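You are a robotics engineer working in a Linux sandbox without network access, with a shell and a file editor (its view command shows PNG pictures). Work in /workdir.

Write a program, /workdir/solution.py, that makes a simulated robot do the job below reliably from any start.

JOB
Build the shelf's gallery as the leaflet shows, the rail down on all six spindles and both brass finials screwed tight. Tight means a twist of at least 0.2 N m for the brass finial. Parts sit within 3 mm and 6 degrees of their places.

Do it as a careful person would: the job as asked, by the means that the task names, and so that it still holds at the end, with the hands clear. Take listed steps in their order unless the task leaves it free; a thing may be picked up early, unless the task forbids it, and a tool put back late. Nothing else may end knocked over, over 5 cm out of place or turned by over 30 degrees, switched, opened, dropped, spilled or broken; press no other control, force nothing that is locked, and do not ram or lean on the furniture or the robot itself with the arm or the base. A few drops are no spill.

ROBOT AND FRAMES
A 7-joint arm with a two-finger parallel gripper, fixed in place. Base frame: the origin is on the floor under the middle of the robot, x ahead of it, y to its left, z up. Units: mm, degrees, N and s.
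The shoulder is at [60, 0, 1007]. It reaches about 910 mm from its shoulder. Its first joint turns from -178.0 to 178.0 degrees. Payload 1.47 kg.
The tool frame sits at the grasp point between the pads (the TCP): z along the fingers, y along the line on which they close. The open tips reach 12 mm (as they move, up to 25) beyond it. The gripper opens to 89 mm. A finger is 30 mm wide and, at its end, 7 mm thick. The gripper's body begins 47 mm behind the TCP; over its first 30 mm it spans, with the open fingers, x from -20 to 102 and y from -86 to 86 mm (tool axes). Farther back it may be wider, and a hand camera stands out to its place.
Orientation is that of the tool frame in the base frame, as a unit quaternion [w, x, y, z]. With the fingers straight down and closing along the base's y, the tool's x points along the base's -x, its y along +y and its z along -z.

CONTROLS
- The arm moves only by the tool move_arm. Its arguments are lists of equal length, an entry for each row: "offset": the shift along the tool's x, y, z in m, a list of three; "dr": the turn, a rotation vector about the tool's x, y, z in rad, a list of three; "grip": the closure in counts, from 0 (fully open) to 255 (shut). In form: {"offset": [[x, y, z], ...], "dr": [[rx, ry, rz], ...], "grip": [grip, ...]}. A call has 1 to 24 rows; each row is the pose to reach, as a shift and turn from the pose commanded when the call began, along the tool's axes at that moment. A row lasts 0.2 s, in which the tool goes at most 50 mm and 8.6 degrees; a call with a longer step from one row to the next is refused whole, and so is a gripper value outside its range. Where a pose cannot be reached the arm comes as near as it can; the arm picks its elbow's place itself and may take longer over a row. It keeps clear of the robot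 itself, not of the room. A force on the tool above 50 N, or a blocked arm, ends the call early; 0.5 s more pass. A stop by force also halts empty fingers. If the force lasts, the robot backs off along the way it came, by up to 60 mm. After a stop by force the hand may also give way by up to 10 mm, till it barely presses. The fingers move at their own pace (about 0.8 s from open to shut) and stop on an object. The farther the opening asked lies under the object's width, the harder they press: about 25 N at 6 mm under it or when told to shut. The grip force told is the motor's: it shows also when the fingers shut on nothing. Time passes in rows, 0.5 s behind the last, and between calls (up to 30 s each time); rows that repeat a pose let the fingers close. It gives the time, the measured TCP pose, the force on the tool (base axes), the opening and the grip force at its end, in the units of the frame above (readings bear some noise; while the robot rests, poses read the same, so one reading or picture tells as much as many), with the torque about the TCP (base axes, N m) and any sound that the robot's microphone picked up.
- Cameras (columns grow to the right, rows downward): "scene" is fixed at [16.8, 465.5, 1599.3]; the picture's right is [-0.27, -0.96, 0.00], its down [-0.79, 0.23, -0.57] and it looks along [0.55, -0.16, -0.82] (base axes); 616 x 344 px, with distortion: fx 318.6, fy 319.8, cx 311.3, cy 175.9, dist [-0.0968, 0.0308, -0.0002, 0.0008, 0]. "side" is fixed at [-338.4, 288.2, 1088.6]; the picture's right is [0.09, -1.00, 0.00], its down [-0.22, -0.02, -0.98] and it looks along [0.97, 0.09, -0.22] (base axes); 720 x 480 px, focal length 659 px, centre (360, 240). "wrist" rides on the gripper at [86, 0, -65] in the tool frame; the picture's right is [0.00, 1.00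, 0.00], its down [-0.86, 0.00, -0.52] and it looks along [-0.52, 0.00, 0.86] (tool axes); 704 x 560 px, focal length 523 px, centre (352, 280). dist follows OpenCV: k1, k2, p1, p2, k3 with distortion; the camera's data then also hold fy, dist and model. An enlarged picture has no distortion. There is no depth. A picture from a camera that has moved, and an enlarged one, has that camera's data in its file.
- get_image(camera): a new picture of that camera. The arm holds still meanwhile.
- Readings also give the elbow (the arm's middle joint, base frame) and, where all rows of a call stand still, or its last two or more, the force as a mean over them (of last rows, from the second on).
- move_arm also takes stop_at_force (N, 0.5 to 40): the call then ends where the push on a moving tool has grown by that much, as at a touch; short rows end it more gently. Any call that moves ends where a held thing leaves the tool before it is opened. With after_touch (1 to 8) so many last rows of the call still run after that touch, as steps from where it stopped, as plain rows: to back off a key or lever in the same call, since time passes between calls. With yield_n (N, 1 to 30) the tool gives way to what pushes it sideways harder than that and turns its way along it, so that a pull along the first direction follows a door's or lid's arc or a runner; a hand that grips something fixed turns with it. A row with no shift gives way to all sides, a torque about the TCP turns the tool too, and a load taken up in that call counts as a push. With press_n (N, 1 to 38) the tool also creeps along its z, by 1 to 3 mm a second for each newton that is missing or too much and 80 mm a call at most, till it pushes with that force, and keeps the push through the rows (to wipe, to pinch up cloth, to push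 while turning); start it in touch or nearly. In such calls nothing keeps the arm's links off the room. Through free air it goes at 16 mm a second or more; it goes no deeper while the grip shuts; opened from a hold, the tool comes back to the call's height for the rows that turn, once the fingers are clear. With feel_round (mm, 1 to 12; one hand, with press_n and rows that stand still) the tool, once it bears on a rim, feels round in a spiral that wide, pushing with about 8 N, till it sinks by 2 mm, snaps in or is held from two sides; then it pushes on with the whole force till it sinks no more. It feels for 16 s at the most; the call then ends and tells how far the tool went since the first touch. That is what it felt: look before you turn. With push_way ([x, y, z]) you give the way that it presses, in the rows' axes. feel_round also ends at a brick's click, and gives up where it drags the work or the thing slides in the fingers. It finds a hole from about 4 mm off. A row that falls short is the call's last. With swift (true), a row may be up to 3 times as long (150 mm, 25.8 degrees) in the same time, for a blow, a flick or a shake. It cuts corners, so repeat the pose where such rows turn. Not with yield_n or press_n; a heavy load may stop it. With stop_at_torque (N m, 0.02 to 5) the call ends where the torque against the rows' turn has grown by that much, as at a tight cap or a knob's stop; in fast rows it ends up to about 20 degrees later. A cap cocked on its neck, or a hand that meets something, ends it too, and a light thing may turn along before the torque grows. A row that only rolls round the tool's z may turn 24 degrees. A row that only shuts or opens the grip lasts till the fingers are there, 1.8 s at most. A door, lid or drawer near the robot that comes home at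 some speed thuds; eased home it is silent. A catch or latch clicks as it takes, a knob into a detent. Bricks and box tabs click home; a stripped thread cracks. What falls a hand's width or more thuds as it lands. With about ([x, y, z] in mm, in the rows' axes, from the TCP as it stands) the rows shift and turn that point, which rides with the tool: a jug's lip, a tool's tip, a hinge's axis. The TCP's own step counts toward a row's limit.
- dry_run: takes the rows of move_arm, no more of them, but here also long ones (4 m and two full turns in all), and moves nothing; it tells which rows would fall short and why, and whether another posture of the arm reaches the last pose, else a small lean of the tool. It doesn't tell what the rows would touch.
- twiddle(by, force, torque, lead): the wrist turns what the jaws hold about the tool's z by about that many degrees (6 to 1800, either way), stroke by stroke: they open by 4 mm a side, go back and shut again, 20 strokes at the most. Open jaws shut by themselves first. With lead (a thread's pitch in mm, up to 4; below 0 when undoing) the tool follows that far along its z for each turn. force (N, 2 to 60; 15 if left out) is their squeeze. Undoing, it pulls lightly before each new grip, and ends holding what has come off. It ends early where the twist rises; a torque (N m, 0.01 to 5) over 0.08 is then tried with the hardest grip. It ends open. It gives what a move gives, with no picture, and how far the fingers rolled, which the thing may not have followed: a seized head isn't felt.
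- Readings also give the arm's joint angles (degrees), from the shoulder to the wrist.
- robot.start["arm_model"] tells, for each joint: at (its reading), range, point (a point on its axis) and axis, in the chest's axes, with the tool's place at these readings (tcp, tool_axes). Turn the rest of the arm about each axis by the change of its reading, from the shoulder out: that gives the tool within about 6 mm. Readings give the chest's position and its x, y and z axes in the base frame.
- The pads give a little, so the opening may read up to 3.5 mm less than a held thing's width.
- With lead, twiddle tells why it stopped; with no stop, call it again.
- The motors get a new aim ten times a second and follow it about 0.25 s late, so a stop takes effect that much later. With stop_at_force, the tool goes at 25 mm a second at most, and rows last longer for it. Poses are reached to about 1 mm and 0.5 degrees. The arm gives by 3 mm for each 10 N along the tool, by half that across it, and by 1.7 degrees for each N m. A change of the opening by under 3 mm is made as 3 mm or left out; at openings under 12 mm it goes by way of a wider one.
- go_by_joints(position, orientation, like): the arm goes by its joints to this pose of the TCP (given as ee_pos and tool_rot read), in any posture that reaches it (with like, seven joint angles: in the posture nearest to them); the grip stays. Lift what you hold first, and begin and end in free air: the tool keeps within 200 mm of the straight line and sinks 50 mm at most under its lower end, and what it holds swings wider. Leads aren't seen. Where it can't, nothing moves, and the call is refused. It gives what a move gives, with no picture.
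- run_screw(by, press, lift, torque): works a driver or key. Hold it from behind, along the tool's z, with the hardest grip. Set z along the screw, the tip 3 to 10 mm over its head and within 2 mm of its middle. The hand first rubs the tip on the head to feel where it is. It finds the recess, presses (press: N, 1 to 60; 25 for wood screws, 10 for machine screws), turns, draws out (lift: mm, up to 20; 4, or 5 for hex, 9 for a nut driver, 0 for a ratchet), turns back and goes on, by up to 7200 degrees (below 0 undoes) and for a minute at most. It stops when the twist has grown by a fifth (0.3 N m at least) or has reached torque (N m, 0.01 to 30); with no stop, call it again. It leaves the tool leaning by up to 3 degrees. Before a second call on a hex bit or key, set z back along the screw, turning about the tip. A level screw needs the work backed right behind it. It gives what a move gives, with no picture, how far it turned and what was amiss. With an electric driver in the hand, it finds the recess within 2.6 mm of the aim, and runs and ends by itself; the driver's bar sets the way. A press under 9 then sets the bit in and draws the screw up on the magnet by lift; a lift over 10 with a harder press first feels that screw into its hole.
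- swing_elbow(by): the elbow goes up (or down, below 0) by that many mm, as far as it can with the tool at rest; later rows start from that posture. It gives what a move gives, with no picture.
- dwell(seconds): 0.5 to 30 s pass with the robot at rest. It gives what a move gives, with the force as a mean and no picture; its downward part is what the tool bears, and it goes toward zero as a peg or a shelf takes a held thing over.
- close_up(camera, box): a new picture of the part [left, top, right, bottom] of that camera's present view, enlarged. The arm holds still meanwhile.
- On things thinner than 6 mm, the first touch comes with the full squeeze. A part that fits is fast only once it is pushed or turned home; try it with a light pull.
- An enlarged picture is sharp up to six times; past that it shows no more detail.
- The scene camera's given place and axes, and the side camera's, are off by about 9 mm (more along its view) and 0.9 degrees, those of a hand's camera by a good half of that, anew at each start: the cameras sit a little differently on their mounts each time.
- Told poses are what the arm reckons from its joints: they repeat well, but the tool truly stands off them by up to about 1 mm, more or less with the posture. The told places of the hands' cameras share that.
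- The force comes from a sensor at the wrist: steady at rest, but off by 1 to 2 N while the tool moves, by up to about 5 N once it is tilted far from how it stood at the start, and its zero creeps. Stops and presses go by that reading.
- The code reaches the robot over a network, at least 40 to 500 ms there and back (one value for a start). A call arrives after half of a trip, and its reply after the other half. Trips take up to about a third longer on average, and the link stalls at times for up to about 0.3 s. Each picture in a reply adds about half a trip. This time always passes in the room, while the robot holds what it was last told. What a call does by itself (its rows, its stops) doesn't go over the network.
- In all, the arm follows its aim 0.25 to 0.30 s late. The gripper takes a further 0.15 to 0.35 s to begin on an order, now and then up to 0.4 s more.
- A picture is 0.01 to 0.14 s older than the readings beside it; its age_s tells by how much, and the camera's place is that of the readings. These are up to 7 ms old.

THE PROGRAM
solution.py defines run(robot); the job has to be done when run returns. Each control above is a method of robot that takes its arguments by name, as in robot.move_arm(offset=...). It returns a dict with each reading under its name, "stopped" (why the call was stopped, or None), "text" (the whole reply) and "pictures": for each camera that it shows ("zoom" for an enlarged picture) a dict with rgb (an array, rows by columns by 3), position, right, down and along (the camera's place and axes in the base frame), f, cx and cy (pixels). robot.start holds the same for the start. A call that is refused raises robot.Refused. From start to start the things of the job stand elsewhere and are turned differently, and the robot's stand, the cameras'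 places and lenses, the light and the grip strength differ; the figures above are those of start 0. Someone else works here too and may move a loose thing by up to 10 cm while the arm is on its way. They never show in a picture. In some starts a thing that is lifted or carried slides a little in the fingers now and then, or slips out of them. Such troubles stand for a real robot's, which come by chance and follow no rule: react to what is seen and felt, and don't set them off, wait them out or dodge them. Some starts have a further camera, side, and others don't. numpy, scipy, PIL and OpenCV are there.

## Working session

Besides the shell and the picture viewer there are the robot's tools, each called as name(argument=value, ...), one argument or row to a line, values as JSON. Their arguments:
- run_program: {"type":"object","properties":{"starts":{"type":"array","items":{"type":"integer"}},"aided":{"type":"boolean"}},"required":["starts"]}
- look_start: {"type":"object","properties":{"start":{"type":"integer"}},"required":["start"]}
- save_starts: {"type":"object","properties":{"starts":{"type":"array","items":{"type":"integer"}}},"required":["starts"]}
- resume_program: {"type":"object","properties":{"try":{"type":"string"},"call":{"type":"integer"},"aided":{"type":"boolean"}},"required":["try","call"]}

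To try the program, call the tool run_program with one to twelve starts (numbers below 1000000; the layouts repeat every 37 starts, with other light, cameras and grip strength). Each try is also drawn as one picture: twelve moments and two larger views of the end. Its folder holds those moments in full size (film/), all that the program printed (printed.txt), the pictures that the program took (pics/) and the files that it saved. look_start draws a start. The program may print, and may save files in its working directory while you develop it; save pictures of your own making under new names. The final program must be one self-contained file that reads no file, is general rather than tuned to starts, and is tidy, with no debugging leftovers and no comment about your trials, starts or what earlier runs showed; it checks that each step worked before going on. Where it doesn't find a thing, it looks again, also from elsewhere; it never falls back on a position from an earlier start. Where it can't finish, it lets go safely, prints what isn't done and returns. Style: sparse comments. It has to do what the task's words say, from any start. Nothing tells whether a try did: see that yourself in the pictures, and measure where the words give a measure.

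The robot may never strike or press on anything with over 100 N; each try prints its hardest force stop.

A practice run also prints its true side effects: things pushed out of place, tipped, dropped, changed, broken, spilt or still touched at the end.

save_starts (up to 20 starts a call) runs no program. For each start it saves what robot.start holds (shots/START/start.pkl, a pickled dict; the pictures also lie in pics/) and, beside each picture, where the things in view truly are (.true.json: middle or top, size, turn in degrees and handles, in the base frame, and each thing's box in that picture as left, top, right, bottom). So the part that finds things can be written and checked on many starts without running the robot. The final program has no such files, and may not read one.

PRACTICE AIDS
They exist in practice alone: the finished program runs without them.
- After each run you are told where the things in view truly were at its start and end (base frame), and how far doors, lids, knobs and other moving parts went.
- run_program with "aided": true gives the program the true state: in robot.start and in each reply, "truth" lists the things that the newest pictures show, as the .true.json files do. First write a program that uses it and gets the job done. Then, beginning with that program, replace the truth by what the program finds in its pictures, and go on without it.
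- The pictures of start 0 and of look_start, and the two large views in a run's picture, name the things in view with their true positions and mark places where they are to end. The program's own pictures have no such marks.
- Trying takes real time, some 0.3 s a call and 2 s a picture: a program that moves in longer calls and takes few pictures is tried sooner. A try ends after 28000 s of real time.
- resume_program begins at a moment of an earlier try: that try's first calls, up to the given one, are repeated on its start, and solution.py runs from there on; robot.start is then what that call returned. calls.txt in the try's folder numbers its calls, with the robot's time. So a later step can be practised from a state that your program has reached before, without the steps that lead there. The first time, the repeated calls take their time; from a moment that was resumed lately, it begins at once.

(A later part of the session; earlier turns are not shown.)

View /workdir/v/a.png

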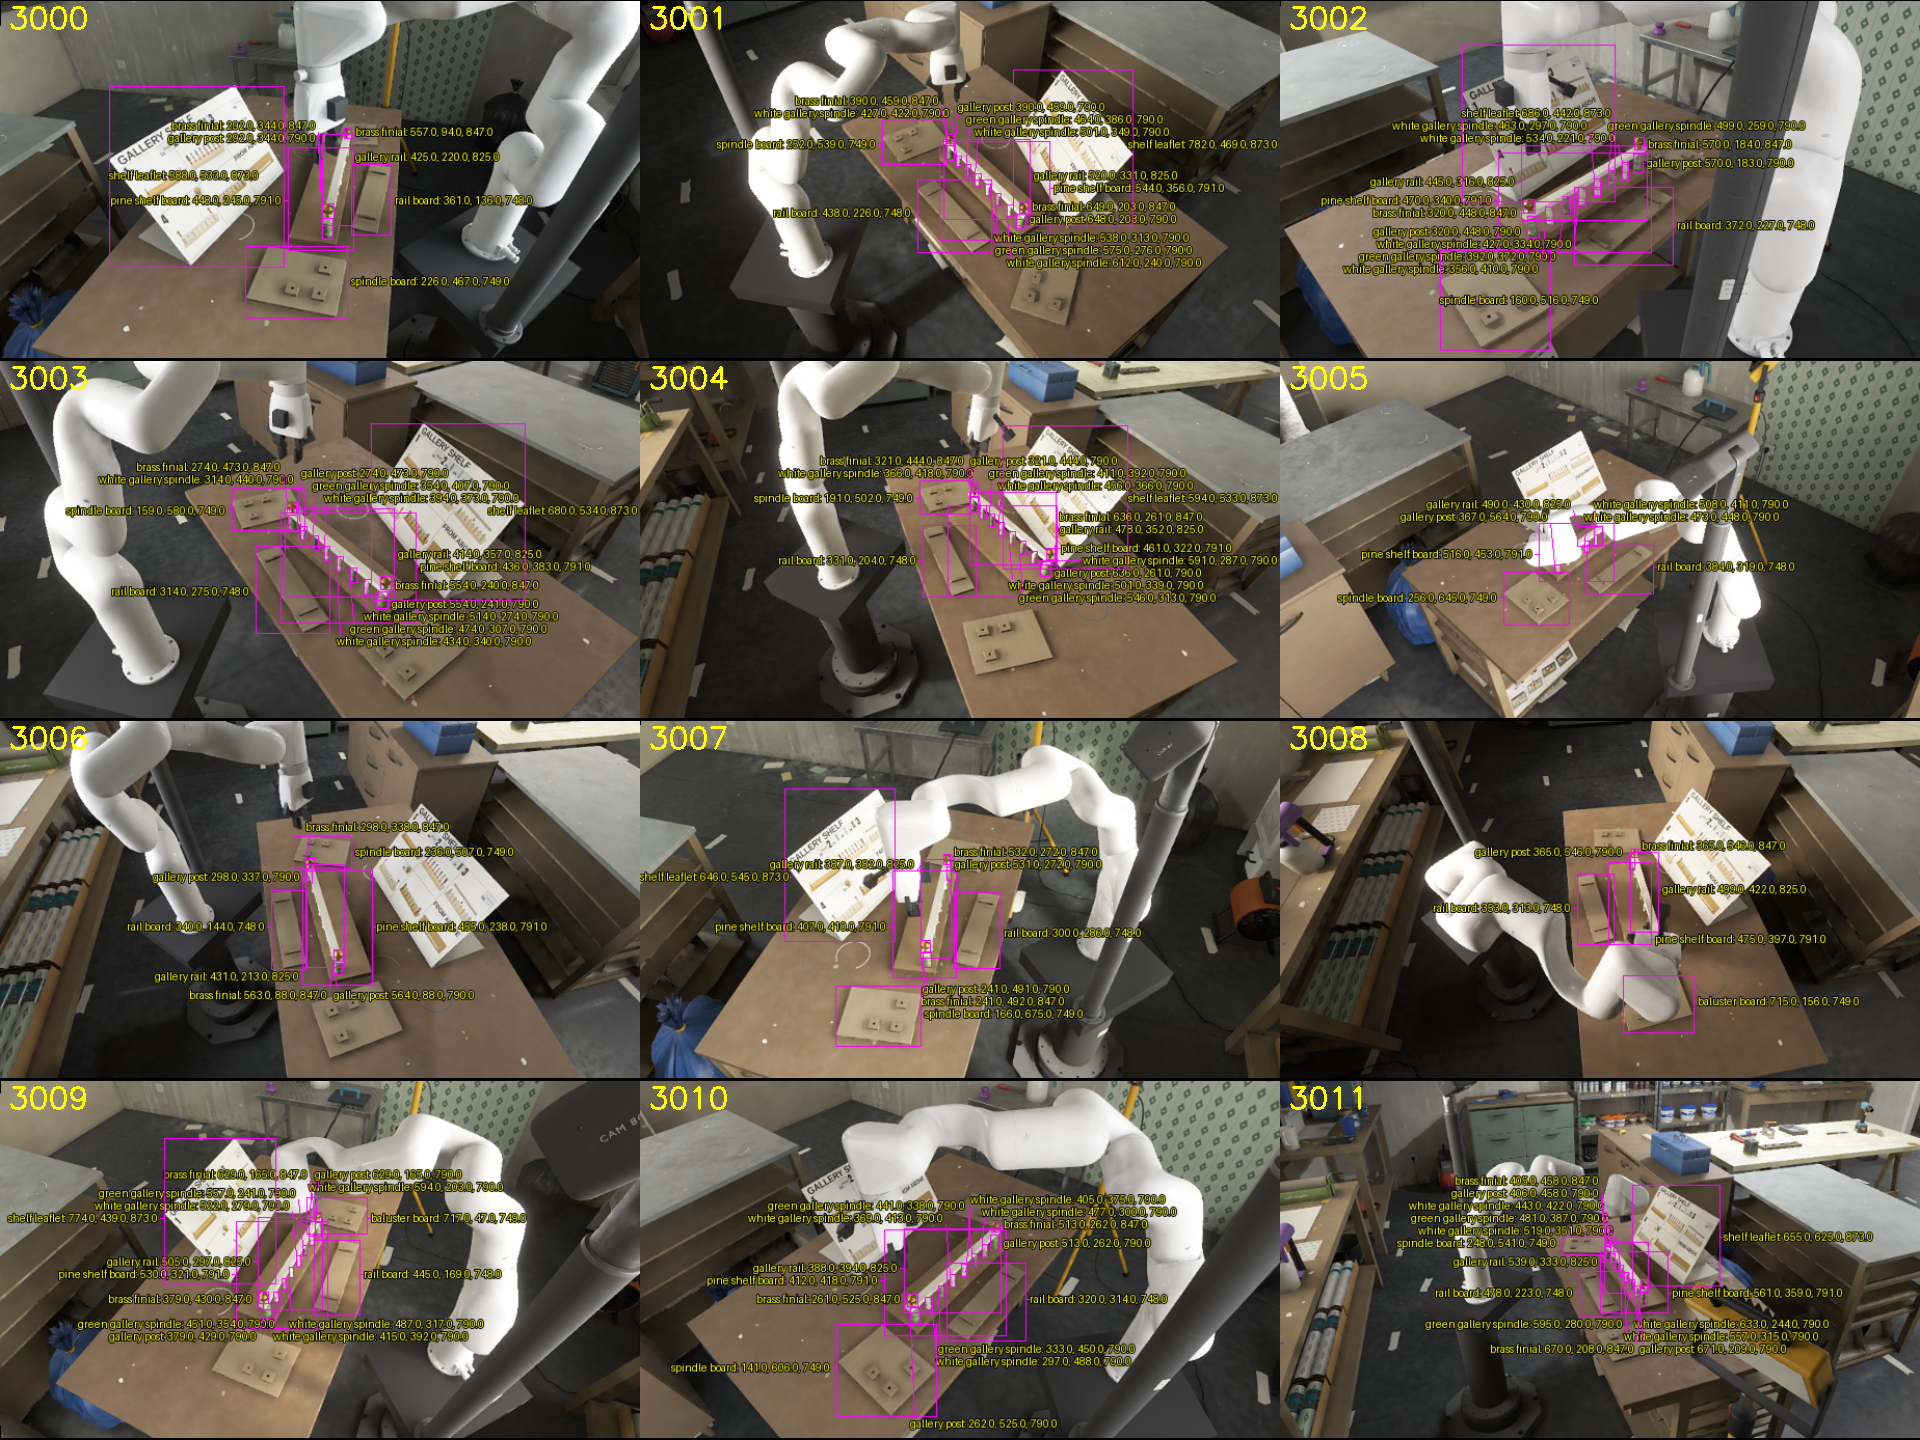

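run_program(
  starts=[3022,3023,3024,3025,3026,3027,3028,3029,3030,3031,3032,3033],
)

```text
start 3022: the program ran to its end; ended at 1085 s after 393 calls; force stops 0; side effects: none; picture: runs/067_start3022/film.png
truly, at the start (base frame, mm): pine shelf board middle [405.0, 341.0, 791.0], turned -45.0 degrees; white gallery spindle middle [92.0, 523.0, 787.0], turned -45.0 degrees; green gallery spindle middle [141.0, 474.0, 787.0], turned -45.0 degrees; white gallery spindle middle [134.0, 566.0, 787.0], turned -45.0 degrees; gallery post middle [237.0, 642.0, 751.0], turned -48.0 degrees; white gallery spindle middle [506.0, 10.0, 787.0], turned -53.0 degrees; green gallery spindle middle [547.0, -46.0, 787.0], turned -53.0 degrees; white gallery spindle middle [554.0, 46.0, 787.0], turned -53.0 degrees; gallery post middle [661.0, 216.0, 768.0], turned -39.0 degrees; gallery rail middle [281.0, 220.0, 763.0], turned -37.0 degrees; brass finial middle [13.0, 538.0, 752.0], turned 147.0 degrees; brass finial middle [629.0, 78.0, 761.0], turned -169.0 degrees; rail board middle [281.0, 220.0, 748.0], turned -37.0 degrees; shelf leaflet middle [487.0, 582.0, 873.0], turned -37.0 degrees; spindle board middle [155.0, 537.0, 749.0], turned -45.0 degrees
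truly, at the end (base frame, mm): pine shelf board middle [404.0, 340.0, 791.0], turned -45.0 degrees; white gallery spindle middle [360.0, 334.0, 790.0], turned -91.0 degrees; green gallery spindle middle [323.0, 371.0, 790.0], turned -61.0 degrees; white gallery spindle middle [287.0, 408.0, 790.0], turned -60.0 degrees; gallery post middle [251.0, 445.0, 790.0], turned -83.0 degrees; white gallery spindle middle [470.0, 223.0, 790.0], turned -39.0 degrees; green gallery spindle middle [433.0, 260.0, 790.0], turned -23.0 degrees; white gallery spindle middle [397.0, 297.0, 790.0], turned -9.0 degrees; gallery post middle [507.0, 186.0, 790.0], turned -25.0 degrees; gallery rail middle [379.0, 315.0, 825.0], turned -46.0 degrees; brass finial middle [251.0, 445.0, 847.0], turned -77.0 degrees; brass finial middle [506.0, 186.0, 847.0], turned 9.0 degrees; baluster board middle [571.0, 15.0, 749.0], turned -53.0 degrees; rail board middle [281.0, 220.0, 748.0], turned -37.0 degrees; shelf leaflet middle [487.0, 582.0, 873.0], turned -37.0 degrees
looking again: the arm was stopped: the held thing left the tool; the commanded pose is now the measured one
the gallery is built

start 3023: the program ran to its end; ended at 1114 s after 388 calls; force stops 0; side effects: none; picture: runs/067_start3023/film.png
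truly, at the start (base frame, mm): pine shelf board middle [500.0, 362.0, 791.0], turned -45.0 degrees; white gallery spindle middle [200.0, 635.0, 787.0], turned -66.0 degrees; green gallery spindle middle [228.0, 571.0, 787.0], turned -66.0 degrees; white gallery spindle middle [255.0, 659.0, 787.0], turned -66.0 degrees; gallery post middle [152.0, 439.0, 768.0], turned -162.0 degrees; white gallery spindle middle [615.0, 71.0, 787.0], turned -45.0 degrees; green gallery spindle middle [665.0, 22.0, 787.0], turned -45.0 degrees; white gallery spindle middle [658.0, 114.0, 787.0], turned -45.0 degrees; gallery post middle [838.0, 106.0, 768.0], turned 95.0 degrees; gallery rail middle [344.0, 211.0, 761.0], turned 119.0 degrees; brass finial middle [283.0, 507.0, 752.0], turned -15.0 degrees; brass finial middle [565.0, 28.0, 752.0], turned 151.0 degrees; rail board middle [406.0, 186.0, 748.0], turned -49.0 degrees; baluster board middle [679.0, 85.0, 749.0], turned -45.0 degrees
truly, at the end (base frame, mm): pine shelf board middle [494.0, 362.0, 791.0], turned -45.0 degrees; white gallery spindle middle [450.0, 355.0, 790.0], turned -94.0 degrees; green gallery spindle middle [414.0, 393.0, 790.0], turned -96.0 degrees; white gallery spindle middle [377.0, 430.0, 790.0], turned -80.0 degrees; gallery post middle [341.0, 466.0, 790.0], turned 172.0 degrees; white gallery spindle middle [560.0, 245.0, 790.0], turned -30.0 degrees; green gallery spindle middle [524.0, 282.0, 790.0], turned -15.0 degrees; white gallery spindle middle [487.0, 319.0, 790.0], turned -30.0 degrees; gallery post middle [596.0, 208.0, 790.0], turned 125.0 degrees; gallery rail middle [468.0, 338.0, 825.0], turned 135.0 degrees; brass finial middle [341.0, 467.0, 847.0], turned -78.0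 degrees; brass finial middle [597.0, 208.0, 847.0], turned -136.0 degrees; spindle board middle [265.0, 625.0, 749.0], turned -66.0 degrees; rail board middle [406.0, 186.0, 748.0], turned -49.0 degrees; shelf leaflet middle [708.0, 499.0, 873.0], turned -61.0 degrees
the gallery is built

start 3024: the program ran to its end; ended at 1063 s after 355 calls; force stops 0; side effects: none; picture: runs/067_start3024/film.png
truly, at the start (base frame, mm): pine shelf board middle [461.0, 324.0, 791.0], turned -49.0 degrees; white gallery spindle middle [173.0, 611.0, 787.0], turned -59.0 degrees; green gallery spindle middle [209.0, 551.0, 787.0], turned -59.0 degrees; white gallery spindle middle [225.0, 642.0, 787.0], turned -59.0 degrees; gallery post middle [303.0, 629.0, 777.0], turned -80.0 degrees; white gallery spindle middle [719.0, 84.0, 787.0], turned -12.0 degrees; green gallery spindle middle [787.0, 70.0, 787.0], turned -12.0 degrees; white gallery spindle middle [731.0, 143.0, 787.0], turned -12.0 degrees; gallery post middle [607.0, -34.0, 768.0], turned 76.0 degrees; gallery rail middle [277.0, 321.0, 761.0], turned -43.0 degrees; brass finial middle [64.0, 495.0, 752.0], turned -125.0 degrees; brass finial middle [540.0, 54.0, 752.0], turned 76.0 degrees; spindle board middle [239.0, 609.0, 749.0], turned -59.0 degrees; rail board middle [369.0, 218.0, 748.0], turned -46.0 degrees
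truly, at the end (base frame, mm): pine shelf board middle [461.0, 323.0, 791.0], turned -49.0 degrees; white gallery spindle middle [418.0, 320.0, 790.0], turned -93.0 degrees; green gallery spindle middle [383.0, 359.0, 790.0], turned -94.0 degrees; white gallery spindle middle [350.0, 398.0, 790.0], turned -79.0 degrees; gallery post middle [316.0, 438.0, 790.0], turned -117.0 degrees; white gallery spindle middle [452.0, 280.0, 790.0], turned 28.0 degrees; green gallery spindle middle [486.0, 241.0, 790.0], turned 14.0 degrees; white gallery spindle middle [519.0, 202.0, 790.0], turned 0.0 degrees; gallery post middle [553.0, 163.0, 790.0], turned 79.0 degrees; gallery rail middle [435.0, 300.0, 825.0], turned -49.0 degrees; brass finial middle [315.0, 438.0, 847.0], turned 154.0 degrees; brass finial middle [553.0, 163.0, 847.0], turned -74.0 degrees; spindle board middle [239.0, 609.0, 749.0], turned -59.0 degrees; rail board middle [369.0, 218.0, 748.0], turned -46.0 degrees; shelf leaflet middle [656.0, 598.0, 873.0], turned -43.0 degrees
the gallery is built

start 3025: the program ran to its end; ended at 1013 s after 363 calls; force stops 0; side effects: none; picture: runs/067_start3025/film.png
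truly, at the start (base frame, mm): pine shelf board middle [444.0, 427.0, 791.0], turned -39.0 degrees; white gallery spindle middle [138.0, 633.0, 787.0], turned -45.0 degrees; green gallery spindle middle [188.0, 583.0, 787.0], turned -45.0 degrees; white gallery spindle middle [181.0, 675.0, 787.0], turned -45.0 degrees; gallery post middle [270.0, 717.0, 777.0], turned -170.0 degrees; white gallery spindle middle [631.0, 214.0, 787.0], turned -49.0 degrees; green gallery spindle middle [678.0, 161.0, 787.0], turned -49.0 degrees; white gallery spindle middle [677.0, 253.0, 787.0], turned -49.0 degrees; gallery post middle [751.0, 260.0, 777.0], turned -149.0 degrees; gallery rail middle [342.0, 297.0, 763.0], turned -49.0 degrees; brass finial middle [92.0, 557.0, 752.0], turned 159.0 degrees; brass finial middle [525.0, 109.0, 752.0], turned -162.0 degrees; rail board middle [342.0, 297.0, 748.0], turned -49.0 degrees
truly, at the end (base frame, mm): pine shelf board middle [440.0, 429.0, 791.0], turned -38.0 degrees; white gallery spindle middle [398.0, 418.0, 790.0], turned -83.0 degrees; green gallery spindle middle [357.0, 450.0, 790.0], turned -69.0 degrees; white gallery spindle middle [316.0, 482.0, 790.0], turned -54.0 degrees; gallery post middle [276.0, 515.0, 790.0], turned 178.0 degrees; white gallery spindle middle [520.0, 321.0, 790.0], turned -43.0 degrees; green gallery spindle middle [480.0, 354.0, 790.0], turned -27.0 degrees; white gallery spindle middle [438.0, 385.0, 790.0], turned -13.0 degrees; gallery post middle [561.0, 289.0, 790.0], turned -120.0 degrees; gallery rail middle [418.0, 402.0, 825.0], turned -38.0 degrees; brass finial middle [276.0, 514.0, 847.0], turned -151.0 degrees; brass finial middle [561.0, 288.0, 847.0], turned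 -49.0 degrees; rail board middle [342.0, 297.0, 748.0], turned -49.0 degrees; shelf leaflet middle [615.0, 636.0, 873.0], turned -33.0 degrees; spindle board middle [202.0, 647.0, 749.0], turned -45.0 degrees
the gallery is built

start 3026: the program ran to its end; ended at 1480 s after 544 calls; force stops 0; side effects: none; picture: runs/067_start3026/film.png
truly, at the start (base frame, mm): pine shelf board middle [468.0, 321.0, 791.0], turned -43.0 degrees; white gallery spindle middle [225.0, 558.0, 787.0], turned -43.0 degrees; green gallery spindle middle [276.0, 510.0, 787.0], turned -43.0 degrees; white gallery spindle middle [266.0, 602.0, 787.0], turned -43.0 degrees; gallery post middle [228.0, 512.0, 777.0], turned 52.0 degrees; white gallery spindle middle [615.0, 71.0, 787.0], turned -45.0 degrees; green gallery spindle middle [665.0, 21.0, 787.0], turned -45.0 degrees; white gallery spindle middle [658.0, 113.0, 787.0], turned -45.0 degrees; gallery post middle [749.0, 193.0, 768.0], turned -134.0 degrees; gallery rail middle [378.0, 134.0, 746.0], turned -47.0 degrees; brass finial middle [222.0, 643.0, 752.0], turned 163.0 degrees; brass finial middle [638.0, -53.0, 752.0], turned -104.0 degrees; rail board middle [359.0, 234.0, 748.0], turned -47.0 degrees; baluster board middle [679.0, 85.0, 749.0], turned -45.0 degrees
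truly, at the end (base frame, mm): pine shelf board middle [465.0, 321.0, 791.0], turned -43.0 degrees; white gallery spindle middle [346.0, 384.0, 790.0], turned -41.0 degrees; green gallery spindle middle [385.0, 348.0, 790.0], turned -57.0 degrees; white gallery spindle middle [422.0, 312.0, 790.0], turned -71.0 degrees; gallery post middle [308.0, 420.0, 790.0], turned 39.0 degrees; white gallery spindle middle [460.0, 277.0, 790.0], turned -13.0 degrees; green gallery spindle middle [498.0, 241.0, 790.0], turned -13.0 degrees; white gallery spindle middle [536.0, 206.0, 790.0], turned -43.0 degrees; gallery post middle [574.0, 170.0, 790.0], turned -112.0 degrees; gallery rail middle [441.0, 294.0, 825.0], turned -43.0 degrees; brass finial middle [308.0, 420.0, 847.0], turned -14.0 degrees; brass finial middle [574.0, 171.0, 847.0], turned -147.0 degrees; rail board middle [359.0, 234.0, 748.0], turned -47.0 degrees; shelf leaflet middle [698.0, 490.0, 873.0], turned -52.0 degrees; baluster board middle [679.0, 85.0, 749.0], turned -45.0 degrees
looking again: no clear way for the arm
the gallery is built

start 3027: the program ran to its end; ended at 1007 s after 410 calls; force stops 0; side effects: none; picture: runs/067_start3027/film.png
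truly, at the start (base frame, mm): pine shelf board middle [415.0, 435.0, 791.0], turned -37.0 degrees; white gallery spindle middle [101.0, 624.0, 787.0], turned -47.0 degrees; green gallery spindle middle [149.0, 573.0, 787.0], turned -47.0 degrees; white gallery spindle middle [145.0, 665.0, 787.0], turned -47.0 degrees; gallery post middle [-5.0, 548.0, 768.0], turned -45.0 degrees; white gallery spindle middle [527.0, 137.0, 787.0], turned -41.0 degrees; green gallery spindle middle [580.0, 91.0, 787.0], turned -41.0 degrees; white gallery spindle middle [567.0, 182.0, 787.0], turned -41.0 degrees; gallery post middle [756.0, 178.0, 768.0], turned 23.0 degrees; gallery rail middle [276.0, 309.0, 763.0], turned -41.0 degrees; brass finial middle [62.0, 674.0, 754.0], turned 122.0 degrees; brass finial middle [606.0, 64.0, 761.0], turned 74.0 degrees; rail board middle [276.0, 309.0, 748.0], turned -41.0 degrees
truly, at the end (base frame, mm): pine shelf board middle [417.0, 434.0, 791.0], turned -38.0 degrees; white gallery spindle middle [375.0, 423.0, 790.0], turned -83.0 degrees; green gallery spindle middle [333.0, 454.0, 790.0], turned -70.0 degrees; white gallery spindle middle [292.0, 486.0, 790.0], turned -69.0 degrees; gallery post middle [252.0, 518.0, 790.0], turned -68.0 degrees; white gallery spindle middle [415.0, 391.0, 790.0], turned -1.0 degrees; green gallery spindle middle [457.0, 359.0, 790.0], turned -17.0 degrees; white gallery spindle middle [497.0, 327.0, 790.0], turned -32.0 degrees; gallery post middle [539.0, 295.0, 790.0], turned 47.0 degrees; gallery rail middle [395.0, 408.0, 825.0], turned -38.0 degrees; brass finial middle [251.0, 518.0, 847.0], turned 43.0 degrees; brass finial middle [539.0, 295.0, 847.0], turned -109.0 degrees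; spindle board middle [165.0, 637.0, 749.0], turned -47.0 degrees; rail board middle [276.0, 309.0, 748.0], turned -41.0 degrees; shelf leaflet middle [566.0, 660.0, 873.0], turned -35.0 degrees
the gallery is built

start 3028: the program ran to its end; ended at 1180 s after 412 calls; force stops 0; side effects: none; picture: runs/067_start3028/film.png
truly, at the start (base frame, mm): pine shelf board middle [594.0, 398.0, 791.0], turned -47.0 degrees; white gallery spindle middle [282.0, 568.0, 787.0], turned -45.0 degrees; green gallery spindle middle [331.0, 518.0, 787.0], turned -45.0 degrees; white gallery spindle middle [325.0, 610.0, 787.0], turned -45.0 degrees; gallery post middle [200.0, 507.0, 768.0], turned -133.0 degrees; white gallery spindle middle [684.0, 77.0, 787.0], turned -39.0 degrees; green gallery spindle middle [739.0, 33.0, 787.0], turned -39.0 degrees; white gallery spindle middle [722.0, 123.0, 787.0], turned -39.0 degrees; gallery post middle [858.0, 183.0, 768.0], turned 141.0 degrees; gallery rail middle [368.0, 309.0, 752.0], turned -56.0 degrees; brass finial middle [435.0, 628.0, 761.0], turned -156.0 degrees; brass finial middle [778.0, 76.0, 761.0], turned -135.0 degrees; rail board middle [503.0, 248.0, 748.0], turned -42.0 degrees; spindle board middle [346.0, 581.0, 749.0], turned -45.0 degrees
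truly, at the end (base frame, mm): pine shelf board middle [590.0, 398.0, 791.0], turned -46.0 degrees; white gallery spindle middle [547.0, 393.0, 790.0], turned -77.0 degrees; green gallery spindle middle [511.0, 431.0, 790.0], turned -62.0 degrees; white gallery spindle middle [475.0, 468.0, 790.0], turned -47.0 degrees; gallery post middle [439.0, 506.0, 790.0], turned -143.0 degrees; white gallery spindle middle [583.0, 355.0, 790.0], turned -10.0 degrees; green gallery spindle middle [619.0, 317.0, 790.0], turned -11.0 degrees; white gallery spindle middle [654.0, 279.0, 790.0], turned -24.0 degrees; gallery post middle [691.0, 242.0, 790.0], turned 154.0 degrees; gallery rail middle [565.0, 374.0, 825.0], turned -47.0 degrees; brass finial middle [440.0, 505.0, 847.0], turned -179.0 degrees; brass finial middle [690.0, 241.0, 847.0], turned -146.0 degrees; spindle board middle [346.0, 581.0, 749.0], turned -45.0 degrees; shelf leaflet middle [756.0, 608.0, 873.0], turned -51.0 degrees; rail board middle [503.0, 248.0, 748.0], turned -42.0 degrees
the gallery is built

start 3029: the program ran to its end; ended at 1064 s after 420 calls; force stops 0; side effects: none; picture: runs/067_start3029/film.png
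truly, at the start (base frame, mm): pine shelf board middle [445.0, 284.0, 791.0], turned -44.0 degrees; white gallery spindle middle [97.0, 470.0, 787.0], turned -28.0 degrees; green gallery spindle middle [159.0, 436.0, 787.0], turned -28.0 degrees; white gallery spindle middle [126.0, 523.0, 787.0], turned -28.0 degrees; gallery post middle [230.0, 658.0, 768.0], turned 18.0 degrees; white gallery spindle middle [580.0, 36.0, 787.0], turned -45.0 degrees; green gallery spindle middle [629.0, -14.0, 787.0], turned -45.0 degrees; white gallery spindle middle [622.0, 78.0, 787.0], turned -45.0 degrees; gallery post middle [613.0, -98.0, 768.0], turned 95.0 degrees; gallery rail middle [415.0, 56.0, 761.0], turned -57.0 degrees; brass finial middle [62.0, 366.0, 752.0], turned 22.0 degrees; brass finial middle [751.0, 124.0, 752.0], turned 95.0 degrees; baluster board middle [643.0, 50.0, 749.0], turned -45.0 degrees; rail board middle [327.0, 172.0, 748.0], turned -51.0 degrees
truly, at the end (base frame, mm): pine shelf board middle [443.0, 280.0, 791.0], turned -44.0 degrees; white gallery spindle middle [325.0, 345.0, 790.0], turned -42.0 degrees; green gallery spindle middle [362.0, 309.0, 790.0], turned -57.0 degrees; white gallery spindle middle [400.0, 273.0, 790.0], turned -72.0 degrees; gallery post middle [287.0, 380.0, 790.0], turned -7.0 degrees; white gallery spindle middle [512.0, 165.0, 790.0], turned -29.0 degrees; green gallery spindle middle [475.0, 200.0, 790.0], turned -14.0 degrees; white gallery spindle middle [438.0, 236.0, 790.0], turned -29.0 degrees; gallery post middle [550.0, 128.0, 790.0], turned 128.0 degrees; gallery rail middle [418.0, 255.0, 825.0], turned -44.0 degrees; brass finial middle [287.0, 381.0, 847.0], turned 44.0 degrees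; brass finial middle [550.0, 129.0, 847.0], turned 93.0 degrees; spindle board middle [154.0, 501.0, 749.0], turned -29.0 degrees; rail board middle [327.0, 172.0, 748.0], turned -51.0 degrees; shelf leaflet middle [669.0, 517.0, 873.0], turned -44.0 degrees
looking again: the arm was stopped: the held thing left the tool; the commanded pose is now the measured one
the gallery is built

start 3030: the program ran to its end; ended at 1048 s after 379 calls; force stops 0; side effects: none; picture: runs/067_start3030/film.png
truly, at the start (base frame, mm): pine shelf board middle [535.0, 313.0, 791.0], turned -59.0 degrees; white gallery spindle middle [199.0, 485.0, 787.0], turned -46.0 degrees; green gallery spindle middle [248.0, 435.0, 787.0], turned -46.0 degrees; white gallery spindle middle [242.0, 527.0, 787.0], turned -46.0 degrees; gallery post middle [403.0, 553.0, 768.0], turned 39.0 degrees; white gallery spindle middle [632.0, -6.0, 787.0], turned -49.0 degrees; green gallery spindle middle [679.0, -58.0, 787.0], turned -49.0 degrees; white gallery spindle middle [677.0, 34.0, 787.0], turned -49.0 degrees; gallery post middle [770.0, 130.0, 768.0], turned -27.0 degrees; gallery rail middle [389.0, 174.0, 763.0], turned -43.0 degrees; brass finial middle [134.0, 464.0, 754.0], turned -136.0 degrees; brass finial middle [631.0, -65.0, 761.0], turned -73.0 degrees; baluster board middle [697.0, 4.0, 749.0], turned -49.0 degrees; rail board middle [389.0, 174.0, 748.0], turned -43.0 degrees
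truly, at the end (base frame, mm): pine shelf board middle [532.0, 309.0, 791.0], turned -59.0 degrees; white gallery spindle middle [489.0, 313.0, 790.0], turned -90.0 degrees; green gallery spindle middle [461.0, 358.0, 790.0], turned -59.0 degrees; white gallery spindle middle [434.0, 402.0, 790.0], turned -60.0 degrees; gallery post middle [407.0, 446.0, 790.0], turned 25.0 degrees; white gallery spindle middle [516.0, 269.0, 790.0], turned -16.0 degrees; green gallery spindle middle [543.0, 224.0, 790.0], turned -16.0 degrees; white gallery spindle middle [570.0, 179.0, 790.0], turned -46.0 degrees; gallery post middle [597.0, 135.0, 790.0], turned -26.0 degrees; gallery rail middle [502.0, 290.0, 825.0], turned -59.0 degrees; brass finial middle [597.0, 136.0, 847.0], turned 93.0 degrees; brass finial middle [407.0, 446.0, 847.0], turned 32.0 degrees; baluster board middle [697.0, 4.0, 749.0], turned -49.0 degrees; rail board middle [389.0, 174.0, 748.0], turned -43.0 degrees
the gallery is built

start 3031: the program ran to its end; ended at 1216 s after 479 calls; force stops 0; side effects: none; picture: runs/067_start3031/film.png
truly, at the start (base frame, mm): pine shelf board middle [471.0, 455.0, 791.0], turned -44.0 degrees; white gallery spindle middle [127.0, 598.0, 787.0], turned -38.0 degrees; green gallery spindle middle [183.0, 555.0, 787.0], turned -38.0 degrees; white gallery spindle middle [164.0, 646.0, 787.0], turned -38.0 degrees; gallery post middle [163.0, 745.0, 768.0], turned -146.0 degrees; white gallery spindle middle [695.0, 233.0, 787.0], turned -52.0 degrees; green gallery spindle middle [738.0, 178.0, 787.0], turned -52.0 degrees; white gallery spindle middle [742.0, 270.0, 787.0], turned -52.0 degrees; gallery post middle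 [782.0, 197.0, 777.0], turned -4.0 degrees; gallery rail middle [413.0, 255.0, 761.0], turned 117.0 degrees; brass finial middle [290.0, 651.0, 761.0], turned -93.0 degrees; brass finial middle [654.0, 181.0, 752.0], turned -6.0 degrees; spindle board middle [189.0, 620.0, 749.0], turned -38.0 degrees
truly, at the end (base frame, mm): pine shelf board middle [466.0, 455.0, 791.0], turned -44.0 degrees; white gallery spindle middle [424.0, 448.0, 790.0], turned -83.0 degrees; green gallery spindle middle [386.0, 484.0, 790.0], turned -51.0 degrees; white gallery spindle middle [348.0, 520.0, 790.0], turned -29.0 degrees; gallery post middle [311.0, 556.0, 790.0], turned -160.0 degrees; white gallery spindle middle [535.0, 340.0, 790.0], turned -37.0 degrees; green gallery spindle middle [498.0, 376.0, 790.0], turned -22.0 degrees; white gallery spindle middle [461.0, 411.0, 790.0], turned -23.0 degrees; gallery post middle [573.0, 304.0, 790.0], turned 8.0 degrees; gallery rail middle [442.0, 430.0, 825.0], turned 136.0 degrees; brass finial middle [311.0, 556.0, 847.0], turned 171.0 degrees; brass finial middle [573.0, 303.0, 847.0], turned -99.0 degrees; spindle board middle [189.0, 620.0, 749.0], turned -38.0 degrees; shelf leaflet middle [562.0, 699.0, 873.0], turned -31.0 degrees; rail board middle [378.0, 279.0, 748.0], turned -46.0 degrees
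looking again: the arm was stopped: the held thing left the tool; the commanded pose is now the measured one
the gallery is built

start 3032: the program ran to its end; ended at 1109 s after 439 calls; force stops 0; side effects: none; picture: runs/067_start3032/film.png
truly, at the start (base frame, mm): pine shelf board middle [480.0, 348.0, 791.0], turned -45.0 degrees; white gallery spindle middle [91.0, 483.0, 787.0], turned -46.0 degrees; green gallery spindle middle [140.0, 433.0, 787.0], turned -46.0 degrees; white gallery spindle middle [135.0, 525.0, 787.0], turned -46.0 degrees; gallery post middle [250.0, 425.0, 768.0], turned 86.0 degrees; white gallery spindle middle [635.0, 40.0, 787.0], turned -37.0 degrees; green gallery spindle middle [691.0, -2.0, 787.0], turned -37.0 degrees; white gallery spindle middle [671.0, 88.0, 787.0], turned -37.0 degrees; gallery post middle [806.0, 98.0, 777.0], turned 15.0 degrees; gallery rail middle [398.0, 203.0, 763.0], turned -38.0 degrees; brass finial middle [175.0, 469.0, 761.0], turned -141.0 degrees; brass finial middle [711.0, 149.0, 761.0], turned 110.0 degrees; spindle board middle [155.0, 496.0, 749.0], turned -46.0 degrees; rail board middle [398.0, 203.0, 748.0], turned -38.0 degrees
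truly, at the end (base frame, mm): pine shelf board middle [477.0, 350.0, 791.0], turned -45.0 degrees; white gallery spindle middle [434.0, 343.0, 790.0], turned -90.0 degrees; green gallery spindle middle [397.0, 380.0, 790.0], turned -76.0 degrees; white gallery spindle middle [360.0, 416.0, 790.0], turned -46.0 degrees; gallery post middle [323.0, 453.0, 790.0], turned 83.0 degrees; white gallery spindle middle [545.0, 234.0, 790.0], turned -22.0 degrees; green gallery spindle middle [508.0, 270.0, 790.0], turned -9.0 degrees; white gallery spindle middle [471.0, 306.0, 790.0], turned -21.0 degrees; gallery post middle [582.0, 197.0, 790.0], turned 69.0 degrees; gallery rail middle [452.0, 325.0, 825.0], turned -45.0 degrees; brass finial middle [323.0, 453.0, 847.0], turned -135.0 degrees; brass finial middle [581.0, 197.0, 847.0], turned 5.0 degrees; spindle board middle [155.0, 496.0, 749.0], turned -46.0 degrees; rail board middle [398.0, 203.0, 748.0], turned -38.0 degrees
looking again: the fingers did not close on it
the gallery is built

start 3033: the program ran to its end; ended at 1481 s after 540 calls; force stops 0; side effects: none; picture: runs/067_start3033/film.png
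truly, at the start (base frame, mm): pine shelf board middle [474.0, 403.0, 791.0], turned -45.0 degrees; white gallery spindle middle [162.0, 594.0, 787.0], turned -45.0 degrees; green gallery spindle middle [212.0, 545.0, 787.0], turned -45.0 degrees; white gallery spindle middle [205.0, 636.0, 787.0], turned -45.0 degrees; gallery post middle [268.0, 641.0, 777.0], turned 68.0 degrees; white gallery spindle middle [615.0, 142.0, 787.0], turned -45.0 degrees; green gallery spindle middle [665.0, 92.0, 787.0], turned -45.0 degrees; white gallery spindle middle [658.0, 184.0, 787.0], turned -45.0 degrees; gallery post middle [779.0, 132.0, 768.0], turned 88.0 degrees; gallery rail middle [369.0, 208.0, 746.0], turned 138.0 degrees; brass finial middle [156.0, 541.0, 761.0], turned 35.0 degrees; brass finial middle [775.0, 195.0, 761.0], turned -21.0 degrees; rail board middle [368.0, 297.0, 748.0], turned -45.0 degrees; spindle board middle [226.0, 608.0, 749.0], turned -45.0 degrees
truly, at the end (base frame, mm): pine shelf board middle [471.0, 404.0, 791.0], turned -45.0 degrees; white gallery spindle middle [428.0, 397.0, 790.0], turned -75.0 degrees; green gallery spindle middle [391.0, 434.0, 790.0], turned -75.0 degrees; white gallery spindle middle [354.0, 471.0, 790.0], turned -45.0 degrees; gallery post middle [318.0, 508.0, 790.0], turned 52.0 degrees; white gallery spindle middle [465.0, 361.0, 790.0], turned -15.0 degrees; green gallery spindle middle [502.0, 325.0, 790.0], turned -29.0 degrees; white gallery spindle middle [539.0, 288.0, 790.0], turned -45.0 degrees; gallery post middle [576.0, 251.0, 790.0], turned 98.0 degrees; gallery rail middle [447.0, 380.0, 825.0], turned 135.0 degrees; brass finial middle [318.0, 508.0, 847.0], turned 154.0 degrees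; brass finial middle [576.0, 251.0, 847.0], turned -71.0 degrees; baluster board middle [679.0, 156.0, 749.0], turned -45.0 degrees; rail board middle [368.0, 297.0, 748.0], turned -45.0 degrees; shelf leaflet middle [678.0, 608.0, 873.0], turned -45.0 degrees
the gallery is built
```

```bash
cd /workdir && cmp solution.py exp/final_v3.py && echo same && grep -n "#" solution.py | cut -c1-170; grep -n "^import\|^from\|print(" solution.py; grep -h "looking again" runs/06[67]_*/printed.txt | cut -c1-70 | sort | uniq -c; python3 - <<'E'
import cv2,numpy as np
ims=[]
for s in range(3022,3034):
    im=cv2.imread(f'runs/067_start{s}/film.png')
    c=cv2.resize(im[600:1000,700:1220],(480,370))
    cv2.putText(c,str(s),(8,28),0,1,(0,255,255),2)
    ims.append(c)
cv2.imwrite('v/a.png',np.vstack([np.hstack(ims[i:i+4]) for i in range(0,12,4)]))
E
```

```text
same
320:# Weights on log R, G, B that rise from the surroundings into a thing of that colour.
337:    # The lens blurs in linear light, so that is where the edge is halfway.
490:# The shelf's frame lies on its top, in the middle of the row, with y toward its free side.
502:# The leaflet's frame lies on the table, in the middle of its front edge; the sheet leans back.
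575:            # A long thing may tilt in the fingers.
777:        # The lowest way that is clear; a degree of lift at the shoulder raises its middle by about 15 mm.
1082:        # A camera that sits well to one side has that side's finger in front of the rail's edge.
1465:        # In shade a colour fades, but a clear outline makes up for that.
1563:# Where a part's middle lies on the pads (across them, and back from the tips), and the cost of that.
1660:                    # A lying part is easiest to stand up with its head toward the robot.
1673:        # With its head toward the camera, a part's lean in the fingers is hard to measure.
1684:                    # Taken end to end, the fingers stay wide and their tips reach less far.
1741:            # From upside down, the lower finger needs room: between the bars, or beyond the shelf's edge.
1839:        # A part that is taken askew may wedge as it turns between the fingers.
1:import math
2:import re
3:from contextlib import suppress
4:from functools import lru_cache
6:import cv2
7:import numpy as np
8:from scipy.ndimage import gaussian_filter
9:from scipy.optimize import least_squares
10:from scipy.spatial.distance import cdist
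11:from scipy.spatial.transform import Rotation
2239:                print('looking again:', trouble)
2247:            print('could not draw back:', trouble)
2248:        print('not done: ' + '; '.join(self.undone()) if self.undone() else 'the gallery is built')
      1 looking again: no clear way for the arm
      6 looking again: the arm was stopped: the held thing left the tool; the 
      3 looking again: the fingers did not close on it
      1 looking again: the finial has moved
```

View /workdir/v/a.png

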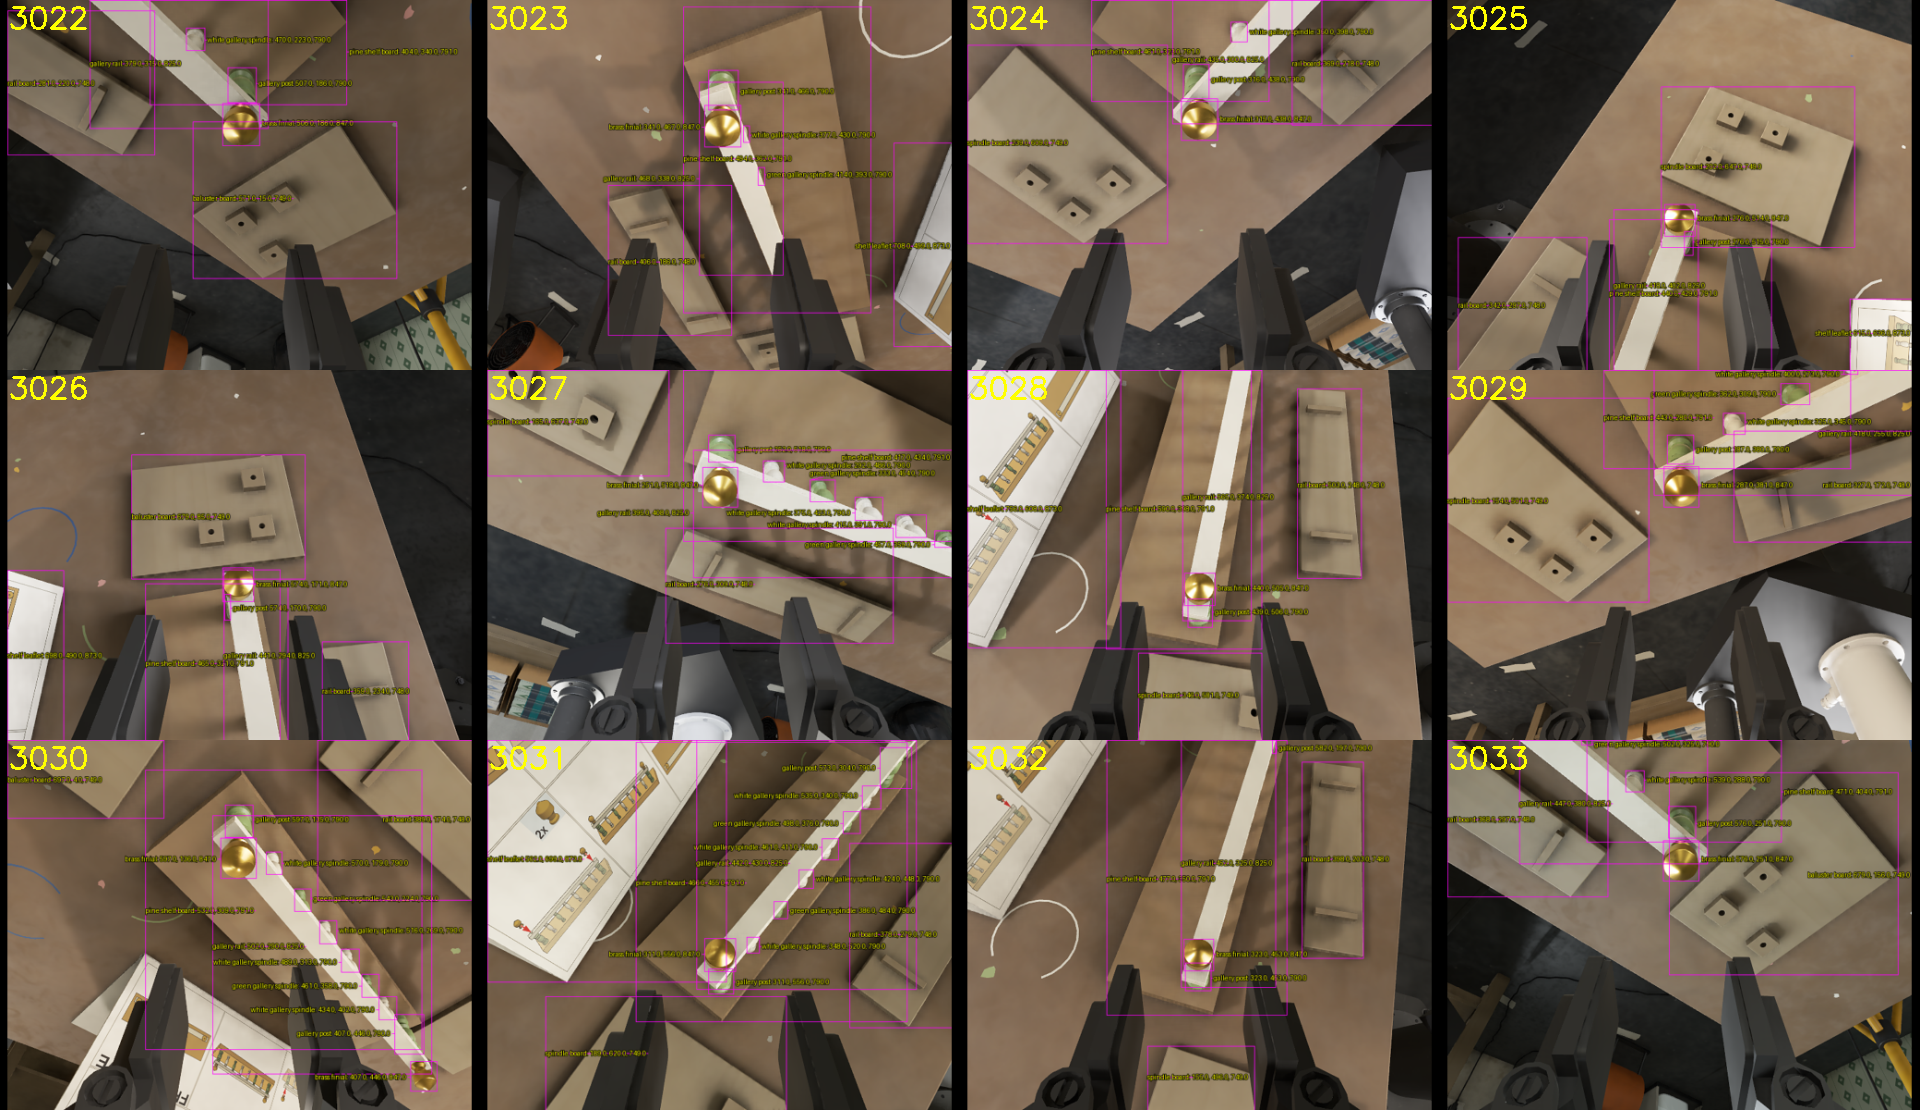

